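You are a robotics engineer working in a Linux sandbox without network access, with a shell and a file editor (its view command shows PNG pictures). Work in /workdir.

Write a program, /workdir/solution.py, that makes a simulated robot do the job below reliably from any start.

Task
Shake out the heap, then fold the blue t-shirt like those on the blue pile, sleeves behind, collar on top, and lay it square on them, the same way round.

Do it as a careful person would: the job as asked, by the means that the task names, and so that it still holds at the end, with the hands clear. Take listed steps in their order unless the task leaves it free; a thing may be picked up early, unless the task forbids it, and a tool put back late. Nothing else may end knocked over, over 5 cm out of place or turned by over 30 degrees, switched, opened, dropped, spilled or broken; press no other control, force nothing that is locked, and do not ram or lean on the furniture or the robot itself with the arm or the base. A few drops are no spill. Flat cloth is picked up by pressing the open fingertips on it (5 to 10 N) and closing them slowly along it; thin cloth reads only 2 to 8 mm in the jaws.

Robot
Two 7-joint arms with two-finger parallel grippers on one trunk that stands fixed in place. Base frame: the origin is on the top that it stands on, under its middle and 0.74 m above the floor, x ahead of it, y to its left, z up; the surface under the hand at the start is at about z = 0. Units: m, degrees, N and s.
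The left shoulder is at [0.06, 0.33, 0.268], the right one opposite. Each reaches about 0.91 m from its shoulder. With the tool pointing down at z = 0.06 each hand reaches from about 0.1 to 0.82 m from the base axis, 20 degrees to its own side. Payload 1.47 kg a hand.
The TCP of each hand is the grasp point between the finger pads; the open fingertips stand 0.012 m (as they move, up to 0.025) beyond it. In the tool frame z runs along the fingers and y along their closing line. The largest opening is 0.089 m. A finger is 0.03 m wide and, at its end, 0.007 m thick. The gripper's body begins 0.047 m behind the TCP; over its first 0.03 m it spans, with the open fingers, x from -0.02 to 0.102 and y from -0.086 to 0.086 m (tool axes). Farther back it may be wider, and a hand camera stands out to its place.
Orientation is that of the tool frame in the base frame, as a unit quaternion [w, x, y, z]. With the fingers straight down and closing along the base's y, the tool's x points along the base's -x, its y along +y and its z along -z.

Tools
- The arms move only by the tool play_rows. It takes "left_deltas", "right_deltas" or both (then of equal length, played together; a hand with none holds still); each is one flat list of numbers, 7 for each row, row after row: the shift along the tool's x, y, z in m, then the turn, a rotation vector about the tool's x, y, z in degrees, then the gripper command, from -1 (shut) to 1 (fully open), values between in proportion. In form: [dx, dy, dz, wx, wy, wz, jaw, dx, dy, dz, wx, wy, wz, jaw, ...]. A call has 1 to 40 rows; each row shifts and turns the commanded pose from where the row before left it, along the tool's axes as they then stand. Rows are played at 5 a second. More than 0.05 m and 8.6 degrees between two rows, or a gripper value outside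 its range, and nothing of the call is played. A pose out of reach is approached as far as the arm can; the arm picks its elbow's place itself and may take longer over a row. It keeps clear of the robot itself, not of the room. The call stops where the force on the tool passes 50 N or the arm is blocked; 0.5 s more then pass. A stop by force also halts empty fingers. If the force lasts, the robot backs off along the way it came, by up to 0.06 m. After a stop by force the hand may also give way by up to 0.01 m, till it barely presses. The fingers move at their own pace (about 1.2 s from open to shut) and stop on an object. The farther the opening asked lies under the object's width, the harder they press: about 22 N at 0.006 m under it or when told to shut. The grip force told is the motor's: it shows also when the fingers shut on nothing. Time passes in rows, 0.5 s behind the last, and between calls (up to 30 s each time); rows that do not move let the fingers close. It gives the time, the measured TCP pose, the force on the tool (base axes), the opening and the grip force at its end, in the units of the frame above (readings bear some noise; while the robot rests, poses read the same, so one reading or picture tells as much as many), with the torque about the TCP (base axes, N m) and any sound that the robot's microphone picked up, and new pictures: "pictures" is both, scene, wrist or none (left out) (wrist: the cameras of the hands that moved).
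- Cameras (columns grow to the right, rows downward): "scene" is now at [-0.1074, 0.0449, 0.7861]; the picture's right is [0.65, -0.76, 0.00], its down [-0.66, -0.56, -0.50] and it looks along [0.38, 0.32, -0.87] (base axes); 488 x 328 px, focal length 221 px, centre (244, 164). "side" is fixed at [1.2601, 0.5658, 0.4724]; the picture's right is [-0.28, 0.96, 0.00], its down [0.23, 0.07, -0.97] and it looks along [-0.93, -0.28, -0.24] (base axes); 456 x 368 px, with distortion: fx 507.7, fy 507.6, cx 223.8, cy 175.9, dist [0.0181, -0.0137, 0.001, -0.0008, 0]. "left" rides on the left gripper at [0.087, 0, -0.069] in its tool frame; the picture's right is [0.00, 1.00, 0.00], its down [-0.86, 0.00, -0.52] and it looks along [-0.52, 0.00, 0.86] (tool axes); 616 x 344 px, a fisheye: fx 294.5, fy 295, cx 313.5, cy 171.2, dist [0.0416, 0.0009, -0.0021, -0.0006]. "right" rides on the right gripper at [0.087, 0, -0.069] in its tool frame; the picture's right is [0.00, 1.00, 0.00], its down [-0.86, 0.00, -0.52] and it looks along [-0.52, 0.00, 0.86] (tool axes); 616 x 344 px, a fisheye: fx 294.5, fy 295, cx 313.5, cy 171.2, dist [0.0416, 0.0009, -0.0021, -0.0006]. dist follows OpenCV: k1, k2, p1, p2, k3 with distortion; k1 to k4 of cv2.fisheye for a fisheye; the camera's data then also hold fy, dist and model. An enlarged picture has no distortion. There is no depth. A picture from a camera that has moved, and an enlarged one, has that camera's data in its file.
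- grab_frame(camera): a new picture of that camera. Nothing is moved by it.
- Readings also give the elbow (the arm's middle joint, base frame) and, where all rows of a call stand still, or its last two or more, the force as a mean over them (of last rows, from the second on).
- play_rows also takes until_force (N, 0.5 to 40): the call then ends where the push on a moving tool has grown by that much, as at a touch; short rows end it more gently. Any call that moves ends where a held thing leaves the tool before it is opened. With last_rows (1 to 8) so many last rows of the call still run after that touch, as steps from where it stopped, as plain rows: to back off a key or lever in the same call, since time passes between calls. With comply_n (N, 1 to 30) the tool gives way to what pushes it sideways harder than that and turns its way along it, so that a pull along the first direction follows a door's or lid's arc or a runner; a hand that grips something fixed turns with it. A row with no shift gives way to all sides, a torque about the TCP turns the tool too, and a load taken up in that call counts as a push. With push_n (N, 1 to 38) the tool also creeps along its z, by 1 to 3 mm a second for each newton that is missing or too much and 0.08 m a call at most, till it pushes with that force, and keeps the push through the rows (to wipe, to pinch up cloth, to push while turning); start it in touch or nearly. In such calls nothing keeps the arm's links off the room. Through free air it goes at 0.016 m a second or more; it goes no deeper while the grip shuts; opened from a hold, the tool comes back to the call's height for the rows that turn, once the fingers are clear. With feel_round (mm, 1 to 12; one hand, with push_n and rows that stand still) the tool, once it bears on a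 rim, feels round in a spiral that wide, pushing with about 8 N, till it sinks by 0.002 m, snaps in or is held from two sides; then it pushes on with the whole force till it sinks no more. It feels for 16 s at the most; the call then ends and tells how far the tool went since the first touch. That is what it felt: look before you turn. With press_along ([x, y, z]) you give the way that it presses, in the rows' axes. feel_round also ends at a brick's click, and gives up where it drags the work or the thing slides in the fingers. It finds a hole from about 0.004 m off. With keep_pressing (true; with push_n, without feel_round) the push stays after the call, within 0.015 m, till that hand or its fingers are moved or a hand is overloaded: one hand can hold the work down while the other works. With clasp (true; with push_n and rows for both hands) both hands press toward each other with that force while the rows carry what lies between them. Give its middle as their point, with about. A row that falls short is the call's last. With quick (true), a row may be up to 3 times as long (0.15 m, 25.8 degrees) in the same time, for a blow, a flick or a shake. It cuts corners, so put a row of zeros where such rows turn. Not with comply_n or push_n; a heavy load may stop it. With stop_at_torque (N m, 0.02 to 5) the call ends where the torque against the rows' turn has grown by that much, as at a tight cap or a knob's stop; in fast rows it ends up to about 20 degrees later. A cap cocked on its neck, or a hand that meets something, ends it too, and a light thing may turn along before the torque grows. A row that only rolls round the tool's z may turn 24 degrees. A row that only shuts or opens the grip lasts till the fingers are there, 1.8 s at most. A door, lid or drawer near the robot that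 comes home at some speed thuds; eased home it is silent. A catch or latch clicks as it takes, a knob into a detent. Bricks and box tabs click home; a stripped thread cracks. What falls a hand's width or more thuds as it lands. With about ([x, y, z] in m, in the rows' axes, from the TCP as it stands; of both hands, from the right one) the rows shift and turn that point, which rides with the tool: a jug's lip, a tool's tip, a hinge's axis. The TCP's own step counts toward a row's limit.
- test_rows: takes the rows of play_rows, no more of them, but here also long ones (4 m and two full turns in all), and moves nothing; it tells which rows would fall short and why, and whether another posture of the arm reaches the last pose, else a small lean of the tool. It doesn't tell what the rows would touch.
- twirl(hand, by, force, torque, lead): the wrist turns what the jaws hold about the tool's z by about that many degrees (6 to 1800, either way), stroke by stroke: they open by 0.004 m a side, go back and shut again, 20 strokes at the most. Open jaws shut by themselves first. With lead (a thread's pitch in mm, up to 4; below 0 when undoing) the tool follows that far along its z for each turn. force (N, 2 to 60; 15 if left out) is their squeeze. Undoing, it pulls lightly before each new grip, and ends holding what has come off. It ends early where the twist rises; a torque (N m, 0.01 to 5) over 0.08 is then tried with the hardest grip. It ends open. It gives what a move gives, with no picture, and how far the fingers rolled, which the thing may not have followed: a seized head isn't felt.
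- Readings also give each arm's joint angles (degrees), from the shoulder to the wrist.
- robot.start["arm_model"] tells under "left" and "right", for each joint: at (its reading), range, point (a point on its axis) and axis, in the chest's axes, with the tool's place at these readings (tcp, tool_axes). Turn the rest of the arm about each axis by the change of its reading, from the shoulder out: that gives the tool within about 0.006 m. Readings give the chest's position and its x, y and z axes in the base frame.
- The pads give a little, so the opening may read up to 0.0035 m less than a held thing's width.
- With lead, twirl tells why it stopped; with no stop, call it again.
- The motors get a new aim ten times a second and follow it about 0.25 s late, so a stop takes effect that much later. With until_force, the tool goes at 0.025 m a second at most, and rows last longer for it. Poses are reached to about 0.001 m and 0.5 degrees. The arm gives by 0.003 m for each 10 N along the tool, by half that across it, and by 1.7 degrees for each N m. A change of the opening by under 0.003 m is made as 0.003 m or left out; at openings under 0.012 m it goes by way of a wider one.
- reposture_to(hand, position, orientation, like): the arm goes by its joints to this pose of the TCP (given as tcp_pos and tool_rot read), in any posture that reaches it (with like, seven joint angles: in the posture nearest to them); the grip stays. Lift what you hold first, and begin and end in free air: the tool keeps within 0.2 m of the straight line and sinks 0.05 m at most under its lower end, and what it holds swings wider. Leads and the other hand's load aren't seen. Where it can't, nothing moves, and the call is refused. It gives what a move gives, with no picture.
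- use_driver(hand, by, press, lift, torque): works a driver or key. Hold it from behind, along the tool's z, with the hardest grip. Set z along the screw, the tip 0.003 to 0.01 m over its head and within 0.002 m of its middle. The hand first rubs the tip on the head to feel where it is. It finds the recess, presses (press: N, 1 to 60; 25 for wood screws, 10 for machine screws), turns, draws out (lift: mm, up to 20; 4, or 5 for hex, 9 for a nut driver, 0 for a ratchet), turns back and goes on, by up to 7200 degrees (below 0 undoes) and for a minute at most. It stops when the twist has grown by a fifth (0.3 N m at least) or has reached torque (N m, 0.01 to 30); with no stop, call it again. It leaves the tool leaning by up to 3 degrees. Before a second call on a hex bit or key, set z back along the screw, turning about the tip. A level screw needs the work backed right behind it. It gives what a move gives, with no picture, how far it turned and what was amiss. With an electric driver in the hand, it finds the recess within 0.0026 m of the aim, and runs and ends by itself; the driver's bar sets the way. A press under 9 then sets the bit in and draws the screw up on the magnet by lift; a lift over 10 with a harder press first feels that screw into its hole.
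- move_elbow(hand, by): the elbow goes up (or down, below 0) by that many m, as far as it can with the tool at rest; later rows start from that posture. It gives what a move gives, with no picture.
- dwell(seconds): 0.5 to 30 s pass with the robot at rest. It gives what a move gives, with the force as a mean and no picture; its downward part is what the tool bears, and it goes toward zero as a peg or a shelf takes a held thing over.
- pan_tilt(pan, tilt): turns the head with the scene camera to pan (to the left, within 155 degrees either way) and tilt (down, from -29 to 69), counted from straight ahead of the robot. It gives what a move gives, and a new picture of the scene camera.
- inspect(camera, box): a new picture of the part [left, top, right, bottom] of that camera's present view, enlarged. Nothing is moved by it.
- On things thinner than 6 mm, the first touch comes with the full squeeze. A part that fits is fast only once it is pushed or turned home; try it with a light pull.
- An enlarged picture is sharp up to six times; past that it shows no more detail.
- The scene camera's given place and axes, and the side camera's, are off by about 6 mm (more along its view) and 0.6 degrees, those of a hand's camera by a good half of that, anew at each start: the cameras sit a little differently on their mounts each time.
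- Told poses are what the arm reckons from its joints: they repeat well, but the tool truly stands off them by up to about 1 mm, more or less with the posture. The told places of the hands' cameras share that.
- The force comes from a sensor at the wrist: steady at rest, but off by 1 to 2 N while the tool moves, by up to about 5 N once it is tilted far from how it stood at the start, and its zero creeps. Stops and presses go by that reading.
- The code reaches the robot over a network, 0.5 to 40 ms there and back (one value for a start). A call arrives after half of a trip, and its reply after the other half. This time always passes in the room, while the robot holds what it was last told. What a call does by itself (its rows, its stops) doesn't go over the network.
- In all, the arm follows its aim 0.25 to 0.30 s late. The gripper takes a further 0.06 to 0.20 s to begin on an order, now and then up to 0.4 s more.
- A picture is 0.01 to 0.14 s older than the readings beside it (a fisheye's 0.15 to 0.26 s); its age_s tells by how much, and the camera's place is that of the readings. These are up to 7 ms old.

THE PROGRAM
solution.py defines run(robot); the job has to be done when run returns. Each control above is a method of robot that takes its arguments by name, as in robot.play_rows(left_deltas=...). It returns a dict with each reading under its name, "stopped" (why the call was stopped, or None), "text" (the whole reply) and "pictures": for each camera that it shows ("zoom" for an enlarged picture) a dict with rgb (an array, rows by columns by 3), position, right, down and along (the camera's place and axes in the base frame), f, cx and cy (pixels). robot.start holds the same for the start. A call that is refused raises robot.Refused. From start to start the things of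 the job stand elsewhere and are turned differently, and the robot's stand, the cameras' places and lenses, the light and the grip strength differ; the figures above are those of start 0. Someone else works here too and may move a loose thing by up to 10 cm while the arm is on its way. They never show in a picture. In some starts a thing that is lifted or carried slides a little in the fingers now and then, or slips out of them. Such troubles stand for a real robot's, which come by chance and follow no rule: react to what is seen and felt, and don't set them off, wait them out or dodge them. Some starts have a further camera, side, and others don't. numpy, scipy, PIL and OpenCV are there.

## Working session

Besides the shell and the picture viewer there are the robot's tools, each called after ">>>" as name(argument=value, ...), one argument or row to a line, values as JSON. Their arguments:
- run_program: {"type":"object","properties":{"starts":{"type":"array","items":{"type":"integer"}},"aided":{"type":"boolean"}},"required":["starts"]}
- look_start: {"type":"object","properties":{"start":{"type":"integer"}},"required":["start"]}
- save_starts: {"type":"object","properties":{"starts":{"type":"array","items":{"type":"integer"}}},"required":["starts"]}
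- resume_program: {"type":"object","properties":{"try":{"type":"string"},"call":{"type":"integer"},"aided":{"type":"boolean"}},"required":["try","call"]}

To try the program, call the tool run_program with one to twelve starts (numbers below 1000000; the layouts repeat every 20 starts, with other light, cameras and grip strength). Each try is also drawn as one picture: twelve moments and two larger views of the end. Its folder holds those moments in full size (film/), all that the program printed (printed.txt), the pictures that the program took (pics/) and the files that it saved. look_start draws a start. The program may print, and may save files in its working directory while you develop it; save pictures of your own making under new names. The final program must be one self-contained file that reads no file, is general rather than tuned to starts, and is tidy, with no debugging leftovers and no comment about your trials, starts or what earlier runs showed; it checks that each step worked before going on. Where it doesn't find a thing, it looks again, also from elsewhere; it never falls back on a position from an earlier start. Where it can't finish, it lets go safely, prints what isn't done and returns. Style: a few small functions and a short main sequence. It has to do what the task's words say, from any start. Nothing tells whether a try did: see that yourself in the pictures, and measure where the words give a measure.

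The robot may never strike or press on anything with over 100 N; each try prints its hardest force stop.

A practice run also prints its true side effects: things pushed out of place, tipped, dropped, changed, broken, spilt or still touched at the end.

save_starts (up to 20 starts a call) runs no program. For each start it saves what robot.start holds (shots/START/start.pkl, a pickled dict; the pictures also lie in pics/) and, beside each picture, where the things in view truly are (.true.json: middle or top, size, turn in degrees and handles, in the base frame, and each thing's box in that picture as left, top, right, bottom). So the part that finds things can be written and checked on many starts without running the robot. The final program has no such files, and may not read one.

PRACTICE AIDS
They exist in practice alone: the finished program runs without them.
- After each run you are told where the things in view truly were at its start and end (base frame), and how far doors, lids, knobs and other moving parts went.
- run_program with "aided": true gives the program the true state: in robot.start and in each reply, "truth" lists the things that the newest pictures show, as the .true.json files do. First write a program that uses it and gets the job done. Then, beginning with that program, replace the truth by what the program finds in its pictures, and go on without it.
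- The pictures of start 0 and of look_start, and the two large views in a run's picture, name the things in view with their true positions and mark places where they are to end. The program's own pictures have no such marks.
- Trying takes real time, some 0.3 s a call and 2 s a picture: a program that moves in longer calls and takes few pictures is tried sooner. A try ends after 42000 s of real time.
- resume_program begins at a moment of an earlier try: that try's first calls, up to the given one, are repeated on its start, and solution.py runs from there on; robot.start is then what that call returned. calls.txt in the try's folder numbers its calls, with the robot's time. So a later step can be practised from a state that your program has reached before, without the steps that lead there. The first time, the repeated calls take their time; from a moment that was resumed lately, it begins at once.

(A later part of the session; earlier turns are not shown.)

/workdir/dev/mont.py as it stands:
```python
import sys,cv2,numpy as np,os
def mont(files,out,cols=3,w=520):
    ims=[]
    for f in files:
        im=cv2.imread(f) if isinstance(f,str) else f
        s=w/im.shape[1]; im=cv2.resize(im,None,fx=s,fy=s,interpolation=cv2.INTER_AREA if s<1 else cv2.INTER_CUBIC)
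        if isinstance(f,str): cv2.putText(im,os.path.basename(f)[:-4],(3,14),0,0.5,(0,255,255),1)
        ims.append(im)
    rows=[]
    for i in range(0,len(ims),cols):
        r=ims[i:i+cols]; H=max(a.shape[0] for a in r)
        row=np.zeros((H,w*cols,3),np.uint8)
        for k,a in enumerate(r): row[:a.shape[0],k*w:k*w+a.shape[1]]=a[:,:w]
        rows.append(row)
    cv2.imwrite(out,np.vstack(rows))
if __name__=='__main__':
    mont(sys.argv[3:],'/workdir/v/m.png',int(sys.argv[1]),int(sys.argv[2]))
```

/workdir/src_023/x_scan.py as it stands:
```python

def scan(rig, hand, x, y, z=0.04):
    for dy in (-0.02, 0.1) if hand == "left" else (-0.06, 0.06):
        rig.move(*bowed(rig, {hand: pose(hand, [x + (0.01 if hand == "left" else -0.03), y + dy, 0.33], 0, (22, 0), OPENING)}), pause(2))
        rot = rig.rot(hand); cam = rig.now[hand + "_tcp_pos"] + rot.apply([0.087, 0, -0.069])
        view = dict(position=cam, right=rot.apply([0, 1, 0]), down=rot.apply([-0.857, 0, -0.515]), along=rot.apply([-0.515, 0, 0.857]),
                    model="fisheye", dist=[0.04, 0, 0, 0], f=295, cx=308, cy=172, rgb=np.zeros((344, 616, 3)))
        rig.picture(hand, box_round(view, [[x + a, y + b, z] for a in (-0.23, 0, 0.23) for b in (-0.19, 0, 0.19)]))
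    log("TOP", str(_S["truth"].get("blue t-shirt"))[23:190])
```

```bash
cd /workdir && cat src/d_fold.py; cat src/y_var.py; cat src/x_scan.py; cat src/z_dbg.py
```

```text
# ---------------------------------------------------------------- folding

def collar(points):
    """The point between the collar's two tips, at the far end of the shirt."""
    ys = points[points[:, 0] > points[:, 0].max() - 0.2, 1].mean() + np.arange(-0.12, 0.121, 0.002)
    outline = np.array([points[abs(points[:, 1] - y) < 0.003, 0].max(initial=0) for y in ys])
    tips, notch = (outline[:-72] + outline[72:]) / 2, outline[36:-36]
    best = np.argmax(ndimage.gaussian_filter1d(2 * tips - notch, 1.5))
    return np.array([tips[best], ys[best + 36]])


def shoulders(points):
    """A point of the left shoulder's outline and its like on the right."""
    middle = collar(points)
    return np.array([edge(points, middle + [0, 0.15 * SIDE[hand]], 0) for hand in HANDS])


def ends_of(points):
    """The middle of the fold and the middle of the collar."""
    inside = edge(points, points.mean(0), 180) + [0.04, 0]
    fold = edge(points, (edge(points, inside, 90) + edge(points, inside, -90)) / 2, 180)
    return fold, collar(points)


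def halve(rig, seen):
    """Lay the shirt face down from its hem, collar far, and carry the hem back over it to make the pile's length."""
    def hem(ahead, z, rows):
        spots = {hand: fold + axes(yaw) @ [ahead, 0.515 * span * SIDE[hand]] for hand in HANDS}
        return {hand: level(hand, *spot, z, yaw=45) for hand, spot in spots.items()} | pause(rows)
    span, depth = rig.span(), -seen.points[:, 1].min()
    points = trail(rig, 0.95 * span, depth, height=0.2 + 0.31 * depth, rest=(0.22, 0.3),
                   excess=lambda points: shoulders(points)[:, 0].mean() + 0.028 - rig.table_edge)
    yaw = bearing(np.subtract(*shoulders(points))) - 90
    confirm(abs(yaw) < 12, "the shirt lies askew")
    fold = collar(points) - (rig.pile.length + 0.005) * heading(yaw)
    carry(rig, HANDS, hem(0, 0.25, 1), hem(0.12, 0.15, 4), hem(0.235, 0.025, 5))
    more = 2 * (fold - edge(lying(rig), fold, yaw + 180)) @ heading(yaw)
    confirm(more > 0.02, "the shirt is bunched at its fold")
    carry(rig, HANDS, hem(0.235 + min(more, 0.09), 0.012, 3))
    let_go(rig, HANDS, 0.045)
    park(rig)


def fold_side(rig, hand, fold, top):
    """Fold this hand's side of the shirt, with its sleeve, on to the back."""
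    side, yaw = SIDE[hand], bearing(top - fold)
    ahead, out = heading(yaw), heading(yaw + 90 * side)
    apart = {hand: 15, OTHER[hand]: -12}

    def find(attempt):
        points = lying(rig)
        corner = edge(points, fold + 0.19 * out, yaw + 180)
        rows = {hand: corner + 0.03 * ahead, OTHER[hand]: corner + 0.205 * ahead}
        inset, width = 0.012 + 0.012 * attempt, 0.04 + 0.01 * attempt
        return {each: pose(each, [*(edge(points, row, bearing(out)) - inset * out), 0], yaw, (apart[each], 0), width)
                for each, row in rows.items()}

    def over(each, angle):
        spot, part = grips[each].tip[:2], (1 - np.cos(angle)) / 2
        arm = (spot - top) @ out - rig.pile.width / 2 - 0.007
        spot = spot + part * (0.012 * (each == hand) * ahead - 2 * arm * out)
        return pose(each, [*spot, 0.024 * part + 0.6 * arm * np.sin(angle)], yaw, (apart[each], 25 * side * part))
    grips = take(rig, find)
    carry(rig, HANDS, *[{each: over(each, angle) for each in HANDS} for angle in np.linspace(0, np.pi, 10)[1:]], step=0.04)
    let_go(rig, HANDS, 0.04)
    park(rig)


def fold_sides(rig):
    fold, top = ends_of(lying(rig))
    confirm(abs(top[0] - fold[0] - rig.pile.length - 0.01) < 0.035, "the doubled shirt is not as long as the pile")
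    for hand in "right", "left":
        fold_side(rig, hand, fold, top)


# ---------------------------------------------------------------- stacking

GRIP = {"lean": 14, "twist": 8}


def take_packet(rig):
    """Take the folded shirt by its fold, through the flaps; tell its length and each hand's offset from its middle.

    The right hand pinches aslant, to make up for how it has to lean when it reaches over to the pile.
    """
    def find(attempt):
        points = lying(rig, 0.01)
        fold, top = ends_of(points)
        sides = {hand: edge(points, fold + [0.04, 0], 90 * SIDE[hand]) for hand in HANDS}
        confirm(abs(sides["left"][1] - sides["right"][1] - rig.pile.width) < 0.035, "the folded shirt is not as wide as the pile")
        packet.update(length=top[0] - fold[0], middle=fold[1])
        yaws = {"left": 82, "right": 90 + GRIP["twist"]}
        return {hand: pose(hand, [*(edge(points, side - [0, 0.032 * SIDE[hand]], 180) + [0.019, 0]), 0.008],
                           yaws[hand], GRIP["lean"] * heading(yaws[hand] - 90), 0.052) for hand, side in sides.items()}
    packet = {}
    take(rig, find)
    return packet["length"], {hand: rig.tip(hand)[1] - packet["middle"] for hand in HANDS}


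def hangs_folded(seen, length):
    """Whether the fold runs taut between the hands, with the print facing the robot under it."""
    top, bottom = np.percentile(seen.points[abs(seen.points[:, 0]) < 0.02, 1], [100, 0])
    return top > -0.025 and abs(bottom + length - 0.01) < 0.06 and len(seen.logo) > 50


def lay_on_pile(rig):
    """Turn the folded shirt face up on to the pile: the collar lands first, the fold is carried on over it."""
    pile = rig.pile = view_stack(rig, PILE_HEIGHT)
    park(rig, ["left"])
    length, offsets = take_packet(rig)

    def at(short, z, rows, centre=pile.centre):
        """The fold so far short of its place; the hands lean as they must to reach and to keep clear of each other."""
        leans = {"left": (np.interp(short, [0, 0.14], [-35, 0]), np.interp(short, [0.14, 0.33], [0, 8])),
                 "right": (np.interp(short, [0.06, 0.33], [0, -18]), np.interp(z, [0.13, 0.4], [40, max(22, GRIP["twist"])]))}
        trims = {"left": (0.004, 0.005), "right": (-0.008, -0.011 + 0.0002 * (GRIP["twist"] - 8))}
        spots = {hand: centre + axes(pile.yaw) @ np.add([length / 2 - 0.04 - short, offsets[hand]], trims[hand]) for hand in HANDS}
        return {hand: pose(hand, [*spots[hand], z], pile.yaw + 90, leans[hand]) for hand in HANDS} | pause(rows)
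    carry(rig, HANDS, shifted(rig, HANDS, [0.02, 0, 0.08]), at(0.12, length + 0.05, 9, centre=[pile.centre[0], 0]), pause(2))
    confirm(hangs_folded(hanging(rig, HANDS), length), "the folded shirt sags between the hands")
    rig.over_pile = True
    carry(rig, HANDS, at(0.14, length + 0.09, 16), at(0.33, length + 0.075, 7), pause(2))
    carry(rig, HANDS, at(0.34, length + 0.025, 2), at(0.19, 0.27, 5), at(0.06, 0.13, 5), at(0, PILE_HEIGHT + 0.04, 4))
    let_go(rig, HANDS, 0.035)
    rig.move({"right": pose("right", [0.5, 0.05, 0.3], 60, (0, 20)), "left": pose("left", [0.45, 0.55, 0.25], 45)})
    park(rig)


def on_pile(rig, ahead, aside, height, rows=1):
    spot = rig.pile.centre + axes(rig.pile.yaw) @ [ahead, aside]
    return {"left": pose("left", [*spot, PILE_HEIGHT + height], rig.pile.yaw, width=0.05)} | pause(rows)


def stroke(rig, ahead, aside, height, by=0.0):
    """Legs that set the left fingertips down on the laid shirt, slide them so far toward its fold and lift them."""
    slide = [on_pile(rig, ahead + by, aside, height, 4), pause(1)] if by else []
    return [on_pile(rig, ahead, aside, 0.075), pause(1), on_pile(rig, ahead, aside, height, 2), pause(1),
            *slide, on_pile(rig, ahead + by, aside, 0.075), pause(1)]


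def smooth(rig):
    """Stroke the wrinkles out over the fold, and pat the shirt down where the flaps lie under it."""
    end = rig.pile.length / 2
    legs = [leg for aside in (0.04, -0.04) for leg in stroke(rig, end - 0.05, aside, 0.014, by=0.03)]
    for aside in -0.088, 0.088:
        legs += [leg for ahead in np.linspace(end - 0.03, 0.07 - end, 6) for leg in stroke(rig, ahead, aside, 0.018)]
    rig.move(*legs)


def overhangs(stack, pile):
    """How far the stack reaches beyond the pile, all along its fold and all along each of its sides."""
    points = (stack.points - pile.centre) @ axes(pile.yaw)
    fold = [edge(points, [0, y], 0)[0] - pile.length / 2 for y in np.linspace(-0.11, 0.11, 23)]
    return [fold, *([edge(points, [x, 0], 90 * side)[1] * side - pile.width / 2 for x in np.linspace(-0.1, 0.15, 26)] for side in (1, -1))]


def lies_well(rig):
    """Whether the shirt lies on the pile, within its edges, with nothing sticking out and reading the same way."""
    try:
        pile, now = rig.pile, view_stack(rig, PILE_HEIGHT + 0.022)
        sides = overhangs(now, pile)
    except Miss:
        return False
    finally:
        park(rig, ["left"])
    beyond, sticking_out = max(np.median(side) for side in sides), max(max(side) - np.median(side) for side in sides)
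    logo_off = np.linalg.norm(now.logo - pile.logo)
    return beyond < 0.02 and sticking_out < 0.016 and logo_off < 0.03 and heading(now.way) @ heading(pile.way) > 0.94


def fold_and_stack(rig):
    if rig.pile is None:
        get_ready(rig)
    halve(rig, shake_out(rig))
    fold_sides(rig)
    lay_on_pile(rig)
    smooth(rig)
    confirm(lies_well(rig), "the shirt does not lie like those on the pile")


def give_up(rig):
    """Set down on the table whatever is held, and take the hands away."""
    holding = [hand for hand in HANDS if rig.holds(hand)]
    if holding:
        rig.move(*[{hand: aloft(hand, 0.38, 0.1 * SIDE[hand], z) for hand in holding} for z in (0.6, 0.1)])
    clear(rig)


def run(robot):
    rig = Rig(robot)
    for _ in range(12):
        try:
            return fold_and_stack(rig)
        except Miss as miss:
            print(f"Not done yet: {miss}.")
        if rig.now["time"] > 900:
            break
    try:
        give_up(rig)
    except Miss as miss:
        print(f"The hands are not clear: {miss}.")
    print("The blue t-shirt does not lie neatly folded on the blue pile.")

TRACE = "dangle spread take_packet trail swap_to_lowest swap_to_corners ends_of lies_well get_ready pinch halve fold_sides far_edge hangs_folded take_any"
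CAP = 215
class Done(Exception): pass
_dangle, _check, _confirm, _get_ready, _swap, _carry = dangle, lies_well, confirm, get_ready, swap_to_lowest, carry
VAR = {3530: 0, 3868: 1, 3393: 2, 3719: 0, 3677: 1, 4166: 2, 3252: 0, 3657: 1, 3972: 2, 3522: 2, 4387: 1, 3835: 0}
def get_ready(rig):
    v = VAR.get(int(rig.robot.start["left_tcp_pos"][0] * 1e4 + 0.5), 2)
    GRIP["lean"], GRIP["twist"] = ((14, 30), (6, 8), (6, 30))[v]; log("VARIANT", v); _get_ready(rig); log("PILE", *rig.pile[1:], rig.camera_error)
def dangle(rig, hand):
    if rig.now["time"] > CAP - 90: raise Done
    return _dangle(rig, hand)
def swap_to_lowest(rig, seen):
    if rig.now["time"] > CAP - 45: raise Done
    return _swap(rig, seen)
def confirm(fact, otherwise):
    if not fact:
        who = sys._getframe(2).f_code.co_name if sys._getframe(1).f_code.co_name in ("carry", "find", "edge") else sys._getframe(1).f_code.co_name
        log("MISS", sys._getframe(1).f_code.co_name, who, otherwise, _S["rig"].now["time"], _S["rig"].width("left"), _S["rig"].width("right"))
        if " as the pile" in otherwise or "sags" in otherwise or "bunched" in otherwise: return
    _confirm(fact, otherwise)
def packet(rig):
    if "side" in rig.robot.start["pictures"]: rig.picture("side")
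def carry(rig, hands, *legs, **options):
    _carry(rig, hands, *legs, **options)
    if sys._getframe(1).f_code.co_name == "lay_on_pile" and rig.tip("left")[2] > 0.3 and rig.tip("left")[1] > 0.3: packet(rig)
def smooth(rig):
    end = rig.pile.length / 2; c = rig.pile.centre
    scan(rig, "left", *c, 1)
    rig.move(*[leg for aside in (0.04, -0.04) for leg in stroke(rig, end - 0.05, aside, 0.014, by=0.03)])
    scan(rig, "left", *c, 1)
    rig.move(*[leg for aside in (0.095, -0.095) for leg in stroke(rig, end - 0.04, aside, 0.026, by=0.025)])
    scan(rig, "left", *c, 1)
    def wall(ahead, aside, z, rows=1):
        return {"left": pose("left", [*(c + axes(rig.pile.yaw) @ [ahead, aside]), PILE_HEIGHT + z], rig.pile.yaw, width=0.025)} | pause(rows)
    rig.move(wall(end + 0.06, -0.09, 0.075), pause(1), wall(end + 0.06, -0.09, 0.003, 2), pause(1), wall(end + 0.018, -0.09, 0.003, 5), pause(1), wall(end + 0.045, -0.09, 0.003), pause(1), wall(end + 0.045, -0.09, 0.09))
    scan(rig, "left", *c, 1)
    rig.move(*[leg for aside in (-0.088, 0.088) for ahead in np.linspace(end - 0.03, 0.07 - end, 6) for leg in stroke(rig, ahead, aside, 0.018)])
    scan(rig, "left", *c, 2)
def lies_well(rig):
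    log("CHECK", bool(_check(rig)))
    log("LENGTH", _dangle(rig, take_any(rig))); view_stack(rig, PILE_HEIGHT) if 0 else None
    rig.picture(); give_up(rig); raise Done

def scan(rig, hand, x, y, n=2, z=0.04):
    for dy in (-0.02, 0.1)[:n]:
        rig.move(*bowed(rig, {hand: pose(hand, [x + (0.01 if hand == "left" else -0.03), y + dy, 0.33], 0, (22, 0), OPENING)}), pause(2))
        rot = rig.rot(hand); cam = rig.now[hand + "_tcp_pos"] + rot.apply([0.087, 0, -0.069])
        view = dict(position=cam, right=rot.apply([0, 1, 0]), down=rot.apply([-0.857, 0, -0.515]), along=rot.apply([-0.515, 0, 0.857]),
                    model="fisheye", dist=[0.04, 0, 0, 0], f=295, cx=308, cy=172, rgb=np.zeros((344, 616, 3)))
        rig.picture(hand, box_round(view, [[x + a, y + b, z] for a in (-0.23, 0, 0.23) for b in (-0.19, 0, 0.19)]))
    log("TOP", str(_S["truth"].get("blue t-shirt"))[23:190])

import sys, time, pickle
_LOG = open("log.txt", "w"); _T0 = time.time(); _S = dict(k=0, truth={}, rig=None)
def _f(v):
    if isinstance(v, (float, np.floating)): return f"{v:.3f}"
    if isinstance(v, np.ndarray): return str(np.round(v.astype(float), 3).tolist()).replace(" ", "") if v.size <= 6 else None
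    if isinstance(v, (bool, int, str, np.integer, np.bool_)): return str(v)[:140]
    if isinstance(v, dict): parts = [_f(x) for x in v.values()]
    elif isinstance(v, (tuple, list)): parts = [_f(x) for x in v]
    else: return None
    return None if None in parts or not 0 < len(parts) < 9 else "(" + ",".join(parts) + ")"
def log(*a): print(*[_f(v) or "_" for v in a], file=_LOG, flush=True)
_call, _picture, _move = Rig.call, Rig.picture, Rig.move
def call(self, name, **k):
    _S["rig"] = self; reply = _call(self, name, **k)
    if name == "reposture_to": log("  reposture", k["hand"], self.now["time"])
    for t in reply.get("truth") or []:
        if t["name"] != "folded blue t-shirt" or t["centre"][2] > 0.02: _S["truth"][t["name"]] = t
    return reply
def picture(self, camera="scene", box=None):
    pic = _picture(self, camera, box); _S["k"] += 1; f = sys._getframe(1); names = []
    while f and len(names) < 2:
        if not f.f_code.co_name.startswith(("<", "_")): names.append(f.f_code.co_name)
        f = f.f_back
    tag = names[1] if names[0] in ("lying", "hanging") else names[0]
    pickle.dump(dict(pic=pic, truth=_S["truth"], last={k: v for k, v in self.now.items() if k not in ("pictures", "text")}), open(f"s{_S['k']:03d}_{tag}.pkl", "wb"))
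    t = _S["truth"].get("blue t-shirt")
    print(f"  snap {_S['k']} {tag} t={self.now['time']}", *(["neck", t["neck"], "top", t["top_z"]] if t else []), file=_LOG, flush=True)
    return pic
def move(self, *legs, **k):
    t0 = self.now["time"]; tr = self.track(legs, k.get("step", 0.08), k.get("turn", 18) if k.get("step", 0.08) > 0.045 else 8); who = sys._getframe(1).f_code.co_name
    try: _move(self, *legs, **k)
    except Miss as e:
        print("  TEXT", self.now.get("text", "")[:300].replace("\n", " "), file=_LOG)
        log("  STOP", who, str(e), *[x for h in tr for x in (h, self.tip(h), str(np.round(self.now[h + "_joint angles"]).astype(int).tolist()))]); raise
    n = len(next(iter(tr.values()))); dt = self.now["time"] - t0
    if "until_force" not in k and "push_n" not in k:
        for h, t in tr.items():
            e = np.linalg.norm(t[-1].tip - self.tip(h))
            if e > 0.008: log("  short", who, h, e, t[-1].tip, str(np.round(self.now[h + "_joint angles"]).astype(int).tolist()))
    if who == "pinch": log("  force", *[x for h in tr for x in (self.tip(h)[2], float(self.now[h + "_force"][2]))])
    if dt > n * 0.2 + 2.0: log("  slow", who, n, "rows", dt)
    for h in tr:
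        if abs(self.now[h + "_joint angles"][2]) > 100: log("  flipped", who, h, str(np.round(self.now[h + "_joint angles"]).astype(int).tolist()))
Rig.call, Rig.picture, Rig.move = call, picture, move
TRACE = globals().get("TRACE", "")
def _profile(frame, event, arg):
    if event == "return" and frame.f_globals is globals() and frame.f_code.co_name in TRACE.split():
        rig = _S["rig"]; items = [f"{k}={_f(v)}" for k, v in frame.f_locals.items() if _f(v)]
        print(f"{frame.f_code.co_name} t={rig.now['time']} w={rig.width('left')},{rig.width('right')} ->{_f(arg)}", *items, file=_LOG, flush=True)
_run = run
def run(robot):
    sys.setprofile(_profile)
    try: _run(robot)
    except (Miss, Done) as e: log("ABORT", str(e), _S["rig"].now["time"])
    finally: sys.setprofile(None); log("wall", time.time() - _T0)
```

```bash
cd /workdir && cat dev/t22.py; echo ----; cat dev/t28.py; echo ----; cat dev/hmap.py; echo ----; cat dev/ed.py; echo; cat dev/t16.py; ls runs/024_start0
```

```text
import sys,glob,pickle,cv2,numpy as np
sys.path.insert(0,'/workdir/dev'); from mont import mont; from t14 import project, axes
def view(f,z):
    d=pickle.load(open(f,'rb')); pic=d['pic']; t=d['truth']['folded blue t-shirt']; c=np.array(t['centre'][:2]); A=axes(t['yaw']-90); res=0.001
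    U,V=np.meshgrid(np.arange(0.25,-0.25,-res),np.arange(0.21,-0.21,-res),indexing='ij')
    P=c+np.stack([U,V],-1)@A.T
    uv=project(pic,np.insert(P,2,z,axis=-1)).astype(np.float32)-0.5
    im=cv2.remap(np.ascontiguousarray(pic['rgb'][:,:,::-1]),uv[...,0],uv[...,1],cv2.INTER_CUBIC)
    im=np.clip(im.astype(float)*1.3,0,255).astype(np.uint8)
    px=lambda u,v:(int((0.21-v)/res),int((0.25-u)/res))
    cv2.rectangle(im,px(0.186,0.143),px(-0.186,-0.143),(0,255,255),1)
    s=d['truth'].get('blue t-shirt')
    if s and s['centre'][1]>0.4:
        for Q in s['corners']: cv2.circle(im,px(*((np.array(Q[:2])-c)@A)),4,(0,0,255),1)
        for Q in s['own_corners']: cv2.circle(im,px(*((np.array(Q[:2])-c)@A)),3,(0,255,0),1)
        cv2.circle(im,px(*((np.array(s['neck'][:2])-c)@A)),4,(255,0,255),1)
    cv2.putText(im,f.split('start')[1][:8],(3,16),0,0.6,(0,255,255),2)
    return im
if __name__=='__main__':
    ims=[]
    for r in sys.argv[2:]:
        fs=sorted(glob.glob(r+'/s*view_stack.pkl'))
        if sys.argv[1]=='both': ims.append(view(fs[0],0.039))
        ims.append(view(fs[-1],0.055))
    mont(ims,'/workdir/v/m.png',min(len(ims),4 if sys.argv[1]!='both' else 6),420 if sys.argv[1]!='both' else 320)
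----
import sys,glob,pickle,cv2,numpy as np
sys.path.insert(0,'/workdir/dev'); from mont import mont; from t14 import project, axes
def view(f,z=0.06):
    d=pickle.load(open(f,'rb')); pic=d['pic']; t=d['truth']['folded blue t-shirt']; c=np.array(t['centre'][:2]); A=axes(t['yaw']-90); res=0.0006
    U,V=np.meshgrid(np.arange(0.225,0.075,-res),np.arange(0.18,-0.19,-res),indexing='ij')
    P=c+np.stack([U,V],-1)@A.T
    uv=project(pic,np.insert(P,2,z,axis=-1)).astype(np.float32)-0.5
    im=cv2.remap(np.ascontiguousarray(pic['rgb'][:,:,::-1]),uv[...,0],uv[...,1],cv2.INTER_CUBIC).astype(float)
    b=im[...,0]-im[...,2]>40; m=np.median(im[b].mean(-1)); im=np.clip((im-m)*2.2+135,0,255).astype(np.uint8)
    cv2.putText(im,f.split('start')[1][:8],(3,16),0,0.6,(0,0,255),2)
    return im
ims=[]
for r in sys.argv[2:]:
    fs=sorted(glob.glob(r+'/s*scan.pkl'))
    ims+=[view(fs[i]) for i in eval(sys.argv[1])]
mont(ims,'/workdir/v/m.png',3,620)
----
"""height maps from pairs of scan pictures: python dev/hmap.py CELLW first_of_pair.pkl ..."""
import sys,pickle,glob,re,os,cv2,numpy as np
from scipy import ndimage as nd
sys.path.insert(0,'/workdir/dev'); from mont import mont
from t14 import project,is_blue
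RES=0.0012
def samp(p,X,Y,Z):
    uv=project(p,np.stack([X,Y,Z+0*X],-1)).astype(np.float32)-0.5
    return cv2.remap(np.ascontiguousarray(p['rgb']),uv[...,0],uv[...,1],cv2.INTER_LINEAR)
def hmap(f):
    k=int(re.search(r'/s(\d+)_',f)[1]); g=glob.glob(os.path.dirname(f)+'/s%03d_*'%(k+1))[0]
    S=[pickle.load(open(x,'rb')) for x in(f,g)]; P=[s['pic'] for s in S]
    c=(np.array(P[0]['position'])+P[1]['position'])/2; cx,cy=(c[0]-0.02,c[1]-0.04) if c[1]>0.3 else (c[0]+0.02,c[1])
    X,Y=np.meshgrid(np.arange(cx+0.25,cx-0.23,-RES),np.arange(cy+0.2,cy-0.2,-RES),indexing='ij'); zs=np.arange(-0.008,0.115,0.0015)
    def hp(im): g=np.log(im.astype(np.float32).mean(-1)+8); d=cv2.GaussianBlur(g,(0,0),0.7)-cv2.GaussianBlur(g,(0,0),3); return d/np.sqrt(cv2.GaussianBlur(d*d,(0,0),3)+1e-5)
    sc=np.array([cv2.GaussianBlur(hp(samp(P[0],X,Y,z))*hp(samp(P[1],X,Y,z)),(0,0),5) for z in zs]); sc=nd.gaussian_filter1d(sc,1,axis=0)
    H=nd.median_filter(zs[sc.argmax(0)],9); Q=sc.max(0); a,b=samp(P[0],X,Y,H),samp(P[1],X,Y,H); im=np.where((Y>cy)[...,None],b,a)
    m=nd.binary_fill_holes(nd.binary_opening(is_blue(a)&is_blue(b),iterations=3)); lab,n=nd.label(m); m=lab==lab[m.shape[0]//2,m.shape[1]//2]
    return X,Y,H,Q,im,m,S[0]['truth']
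def draw(f):
    X,Y,H,Q,im,m,T=hmap(f); inner=nd.binary_erosion(m,iterations=5)&(Q>0.25); h=H[inner]; med=np.median(h); t=T.get('blue t-shirt',{})
    txt='med%.0f p5 %.0f p95 %.0f p99 %.0f top%.0f'%tuple(1000*np.array([med,*np.percentile(h,[5,95,99]),t.get('top_z',0)]))
    col=cv2.applyColorMap(np.clip((H-med+0.02)/0.05*255,0,255).astype(np.uint8),cv2.COLORMAP_JET); col[~m|(Q<0.2)]=40
    out=np.hstack([np.clip(im[...,::-1]*1.25,0,255).astype(np.uint8),col]); px=lambda p:(int((Y[0,0]-p[1])/RES),int((X[0,0]-p[0])/RES))
    p=T.get('folded blue t-shirt')
    if p and Y.mean()>0.3:
        a=np.radians(p['yaw']-90); R=np.array([[np.cos(a),-np.sin(a)],[np.sin(a),np.cos(a)]])
        cv2.polylines(out,[np.array([px(p['centre'][:2]+R@v) for v in([.18,.143],[.18,-.143],[-.18,-.143],[-.18,.143])])],True,(0,255,255),1)
    name=re.search(r'(\d+)_start(\d+)/s(\d+)',f); name='%s_%s/%s'%name.groups(); print(name,txt)
    cv2.putText(out,name+' '+txt,(3,18),0,0.62,(0,255,255),2); return out
if __name__=='__main__': mont([draw(f) for f in sys.argv[3:]],'/workdir/v/m.png',int(sys.argv[1]),int(sys.argv[2]))
----
def sub(f,a,b):
    s=open(f).read(); assert s.count(a)==1,(f,a,s.count(a)); open(f,'w').write(s.replace(a,b))
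def between(f,a,b,new):
    s=open(f).read(); i=s.index(a); j=s.index(b,i); open(f,'w').write(s[:i]+new+s[j:])
A,B,C,D=('/workdir/src/%s.py'%n for n in('a_rig','b_see','c_unfold','d_fold'))

import sys,pickle,os,glob,numpy as np,cv2
sys.path.insert(0,'/workdir/dev'); import mock, t17
os.chdir('/tmp')
G={}; exec(open('/workdir/solution.py').read(),G); S=pickle.load(open('/workdir/shots/0/start.pkl','rb'))
F=lambda p:glob.glob('/workdir/runs/'+p+'*')[0]; L=lambda p:pickle.load(open(F(p),'rb'))['pic']
PILE=np.array(eval(sys.argv[1])) if len(sys.argv)>1 else None
tri=lambda x,y:[(x,y),(0.25,y+0.2),(0.25,y-0.2)]; body=[(0.56,0.235),(0.56,-0.23),(0.2,-0.23),(0.2,0.235)]
top=lambda c,n:[(n,0.23),(c-0.25,0.23),(c-0.14,0.3),(c,0.07),(c-0.025,0),(c,-0.07),(c-0.14,-0.3),(c-0.25,-0.23),(n,-0.23)]
seq=iter(['018_start0/s002','018_start0/s005','018_start0/s003','007_start0/s001',[(0.39,0.0),(0.3,-0.25),(0.5,-0.25)],
 [(0.3,0.1),(0.55,0.3),(0.55,-0.2)],[(0.3,-0.05),(0.55,0.2),(0.55,-0.2)],body,body,top(0.64,0.2),top(0.595,0.2),top(0.595,0.215),
 '023_start108/s019','023_start108/s020','023_start108/s021','018_start0/s003','023_start108/s023','018_start0/s003']+['018_start0/s003']*50)
def pics(m):
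    k=next(seq); return L(k) if isinstance(k,str) else mock.synth([k],L('014_start0/s006'))
hs=iter([('019_start40/s005',['right']),*[('019_start'+k,['left','right']) for k in('40/s007','40/s009',os.environ.get('TOP','40/s011'),'44/s011')]]+[('023_start104/s024',['left','right']),('019_start40/s005',['right'])])
h0=G['hanging']
def hanging(rig,hands):
    f,hands=next(hs); r=t17.rig_of(F(f)); r.pile=t17.pile; r.table_edge=0.6; return h0(r,hands)
G['hanging']=hanging
NS=iter([0.76,0.45,float(os.environ.get('SP',0.52)),0.45])
class M(mock.Mock):
    def pan_tilt(s,pan,tilt): return s.out(pictures={'scene':L('018_start0/s001')})
    def play_rows(s,**k):
        f=sys._getframe(1); names=[]
        while f: names.append(f.f_code.co_name); f=f.f_back
        import io,contextlib; b=io.StringIO()
        stop=None
        if 'until_force' in k: NS0=[max(1,int((next(NS)-(s.p['left'][1]-s.p['right'][1]-0.033))/0.01))]; k={**k,'left_deltas':k['left_deltas'][:7*NS0[0]],'right_deltas':k['right_deltas'][:7*NS0[0]]}; stop='as much as was asked'
        with contextlib.redirect_stdout(b): o=super().play_rows(**k)
        if b.getvalue(): print([n for n in names if n not in('call','move','carry','<module>','run','fold_and_stack','play_rows')][:2],b.getvalue().strip())
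        return dict(o,stopped=stop)
G['seen_tip']=lambda rig,p,h:rig.tip(h)
if PILE is not None:
    s0=G['stack_in']; G['stack_in']=lambda p,h:(lambda s:s._replace(centre=PILE[:2],yaw=PILE[2],points=s.points+PILE[:2]-s.centre))(s0(p,h))
def confirm(f,o):
    if not f: print('   CONFIRM FAILED',o)
G['confirm']=confirm
m=M(S,pics); G['run'](m); print(m.t,m.n); print(''.join(l[:200].rstrip()+'\n' for l in open('log.txt') if not l.startswith(('  snap','pinch','  force','  short spread'))))
calls.txt
film
film.png
log.txt
pics
printed.txt
s001_calibrate.pkl
s002_get_ready.pkl
s003_view_stack.pkl
s004_search.pkl
s005_dangle.pkl
s006_find.pkl
s007_spread.pkl
s008_find.pkl
s009_spread.pkl
s010_search.pkl
s011_dangle.pkl
s012_find.pkl
s013_spread.pkl
s014_find.pkl
s015_spread.pkl
s016_find.pkl
s017_spread.pkl
s018_trail.pkl
s019_find.pkl
s020_spread.pkl
s021_trail.pkl
s022_halve.pkl
s023_fold_sides.pkl
s024_find.pkl
s025_find.pkl
s026_view_stack.pkl
s027_find.pkl
s028_lay_on_pile.pkl
s029_packet.pkl
s030_scan.pkl
s031_scan.pkl
s032_scan.pkl
s033_scan.pkl
s034_scan.pkl
s035_scan.pkl
s036_view_stack.pkl
s037_dangle.pkl
s038_lies_well.pkl
solution.py
```

```bash
cd /workdir && python dev/t22.py last runs/024_start{0,3,6,17,1,4,7,2,9}
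```

```text
(no output)
```

View /workdir/v/m.png

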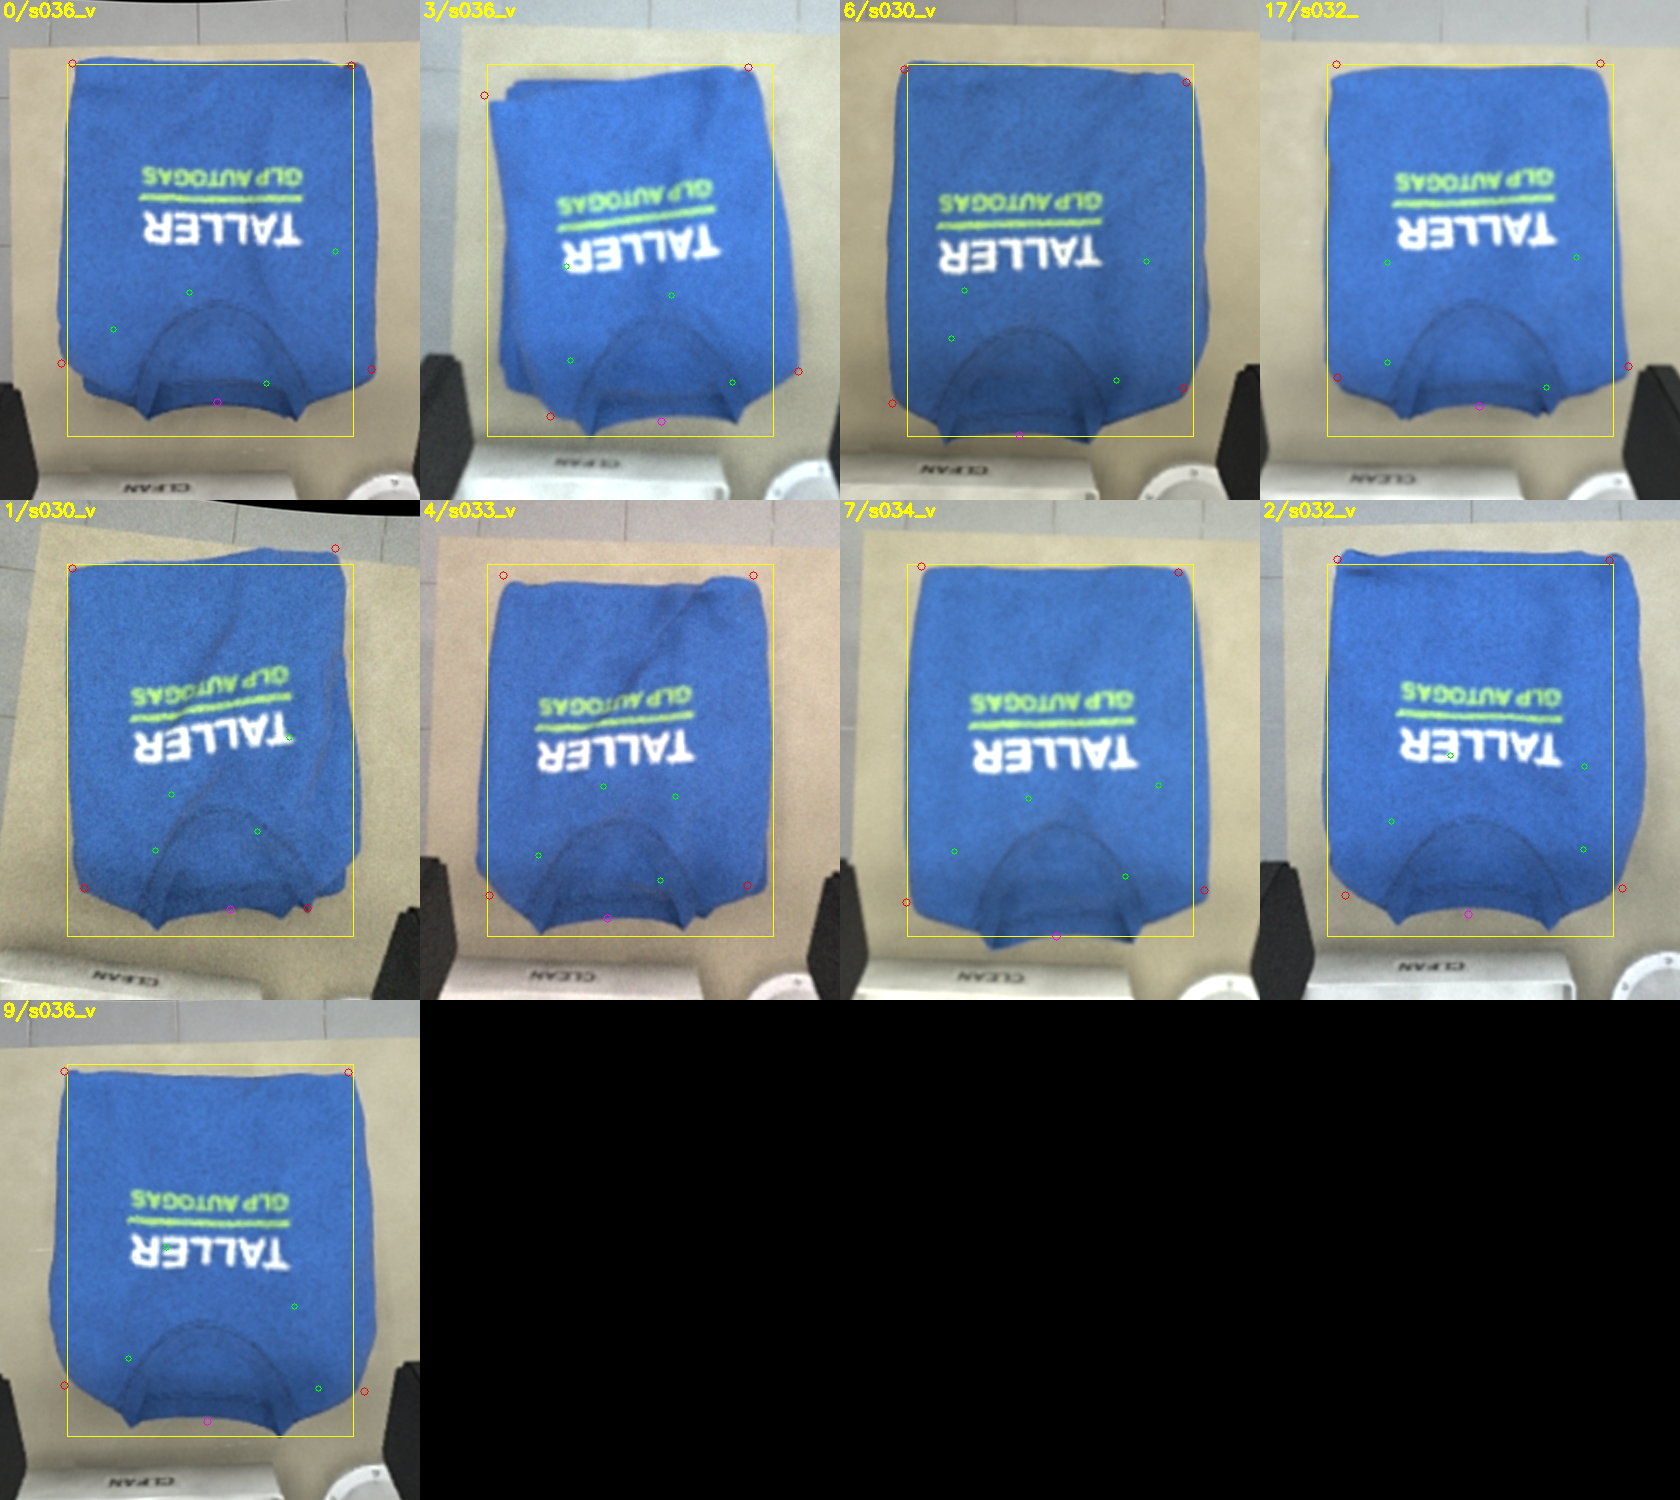

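```bash
cd /workdir && python dev/t28.py "[0,1,4]" runs/024_start{0,3,6,17,1,4}; cp v/m.png v/m1.png; python dev/t27.py runs/024_start{0,3,6,17,1,4,7,2,9}; cp v/m.png v/m2.png; cat dev/t27.py; cat dev/t32.py; python dev/t32.py runs/024_start{0,3,6,17,1,4,7,2,9}
```

```text
import sys,glob; sys.path.insert(0,'/workdir/dev'); from orth import *
from mont import mont
ims=[]
for r in sys.argv[1:]:
    fs=sorted(glob.glob(r+'/s*.pkl'))
    a=[f for f in fs if 'fold_sides' in f][-1]; later=fs[fs.index(a):]
    finds=[f for f in later if 'find' in f]
    im=orth(finds[-1],x=(0.15,0.6),y=(-0.2,0.2),marks=False,res=0.001)
    ims.append(np.clip(im*1.35,0,255).astype(np.uint8))
mont(ims,'/workdir/v/m.png',5,380)
import sys,glob,re; sys.path.insert(0,'/workdir/dev')
from t14 import *
import t17
for r in sys.argv[1:]:
    vs=sorted(glob.glob(r+'/s*view_stack.pkl')); pile=stack_in(rig_of(vs[1]).S['pic'],0.035); now=stack_in(rig_of(vs[-1]).S['pic'],0.057)
    s=overhangs(now,pile); mm=lambda v:np.round(1000*np.array(v)).astype(int).tolist()
    f=sorted(glob.glob(r+'/s*packet.pkl'))[0]; rig=rig_of(f); rig.pile=pile; rig.table_edge=0.6; seen=hanging(rig,HANDS)
    near=-((now.points-pile.centre)@axes(pile.yaw))[:,0].min()-pile.length/2
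    print(r[-8:],'pile',mm([pile.length,pile.width]),'med',mm([np.median(x) for x in s]),'out',mm([max(x)-np.median(x) for x in s]),'near',mm(near),'logo',mm((now.logo-pile.logo)@axes(pile.yaw)),round((now.way-pile.way+180)%360-180,1),'| hang',mm(np.percentile(seen.points[abs(seen.points[:, 0]) < 0.02, 1], [100, 0])),len(seen.logo),mm(np.median(seen.logo,axis=0)))Traceback (most recent call last):
  File "/workdir/dev/t32.py", line 9, in <module>
    print(r[-8:],'pile',mm([pile.length,pile.width]),'med',mm([np.median(x) for x in s]),'out',mm([max(x)-np.median(x) for x in s]),'near',mm(near),'logo',mm((now.logo-pile.logo)@axes(pile.yaw)),round((now.way-pile.way+180)%360-180,1),'| hang',mm(np.percentile(seen.points[abs(seen.points[:, 0]) < 0.02, 1], [100, 0])),len(seen.logo),mm(np.median(seen.logo,axis=0)))
                                                                                                                                                                                                                                                       ~~~~~~~~~~~~~^^^^^^^^^^^^^^^^^^^^^^^^^^^^^^^^^^^^^^^^^^^^^^^^^^^^^^^^^
    return _quantile_unchecked(
        a, q, axis, out, overwrite_input, method, keepdims, weights)
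    return _ureduce(a,
                    func=_quantile_ureduce_func,
    ...<5 lines>...
                    overwrite_input=overwrite_input,
                    method=method)
    r = func(a, **kwargs)
    result = _quantile(arr,
                       quantiles=q,
    ...<2 lines>...
                       out=out,
                       weights=wgt)
    slices_having_nans = np.isnan(arr[-1, ...])
                                  ~~~^^^^^^^^^
IndexError: index -1 is out of bounds for axis 0 with size 0
```

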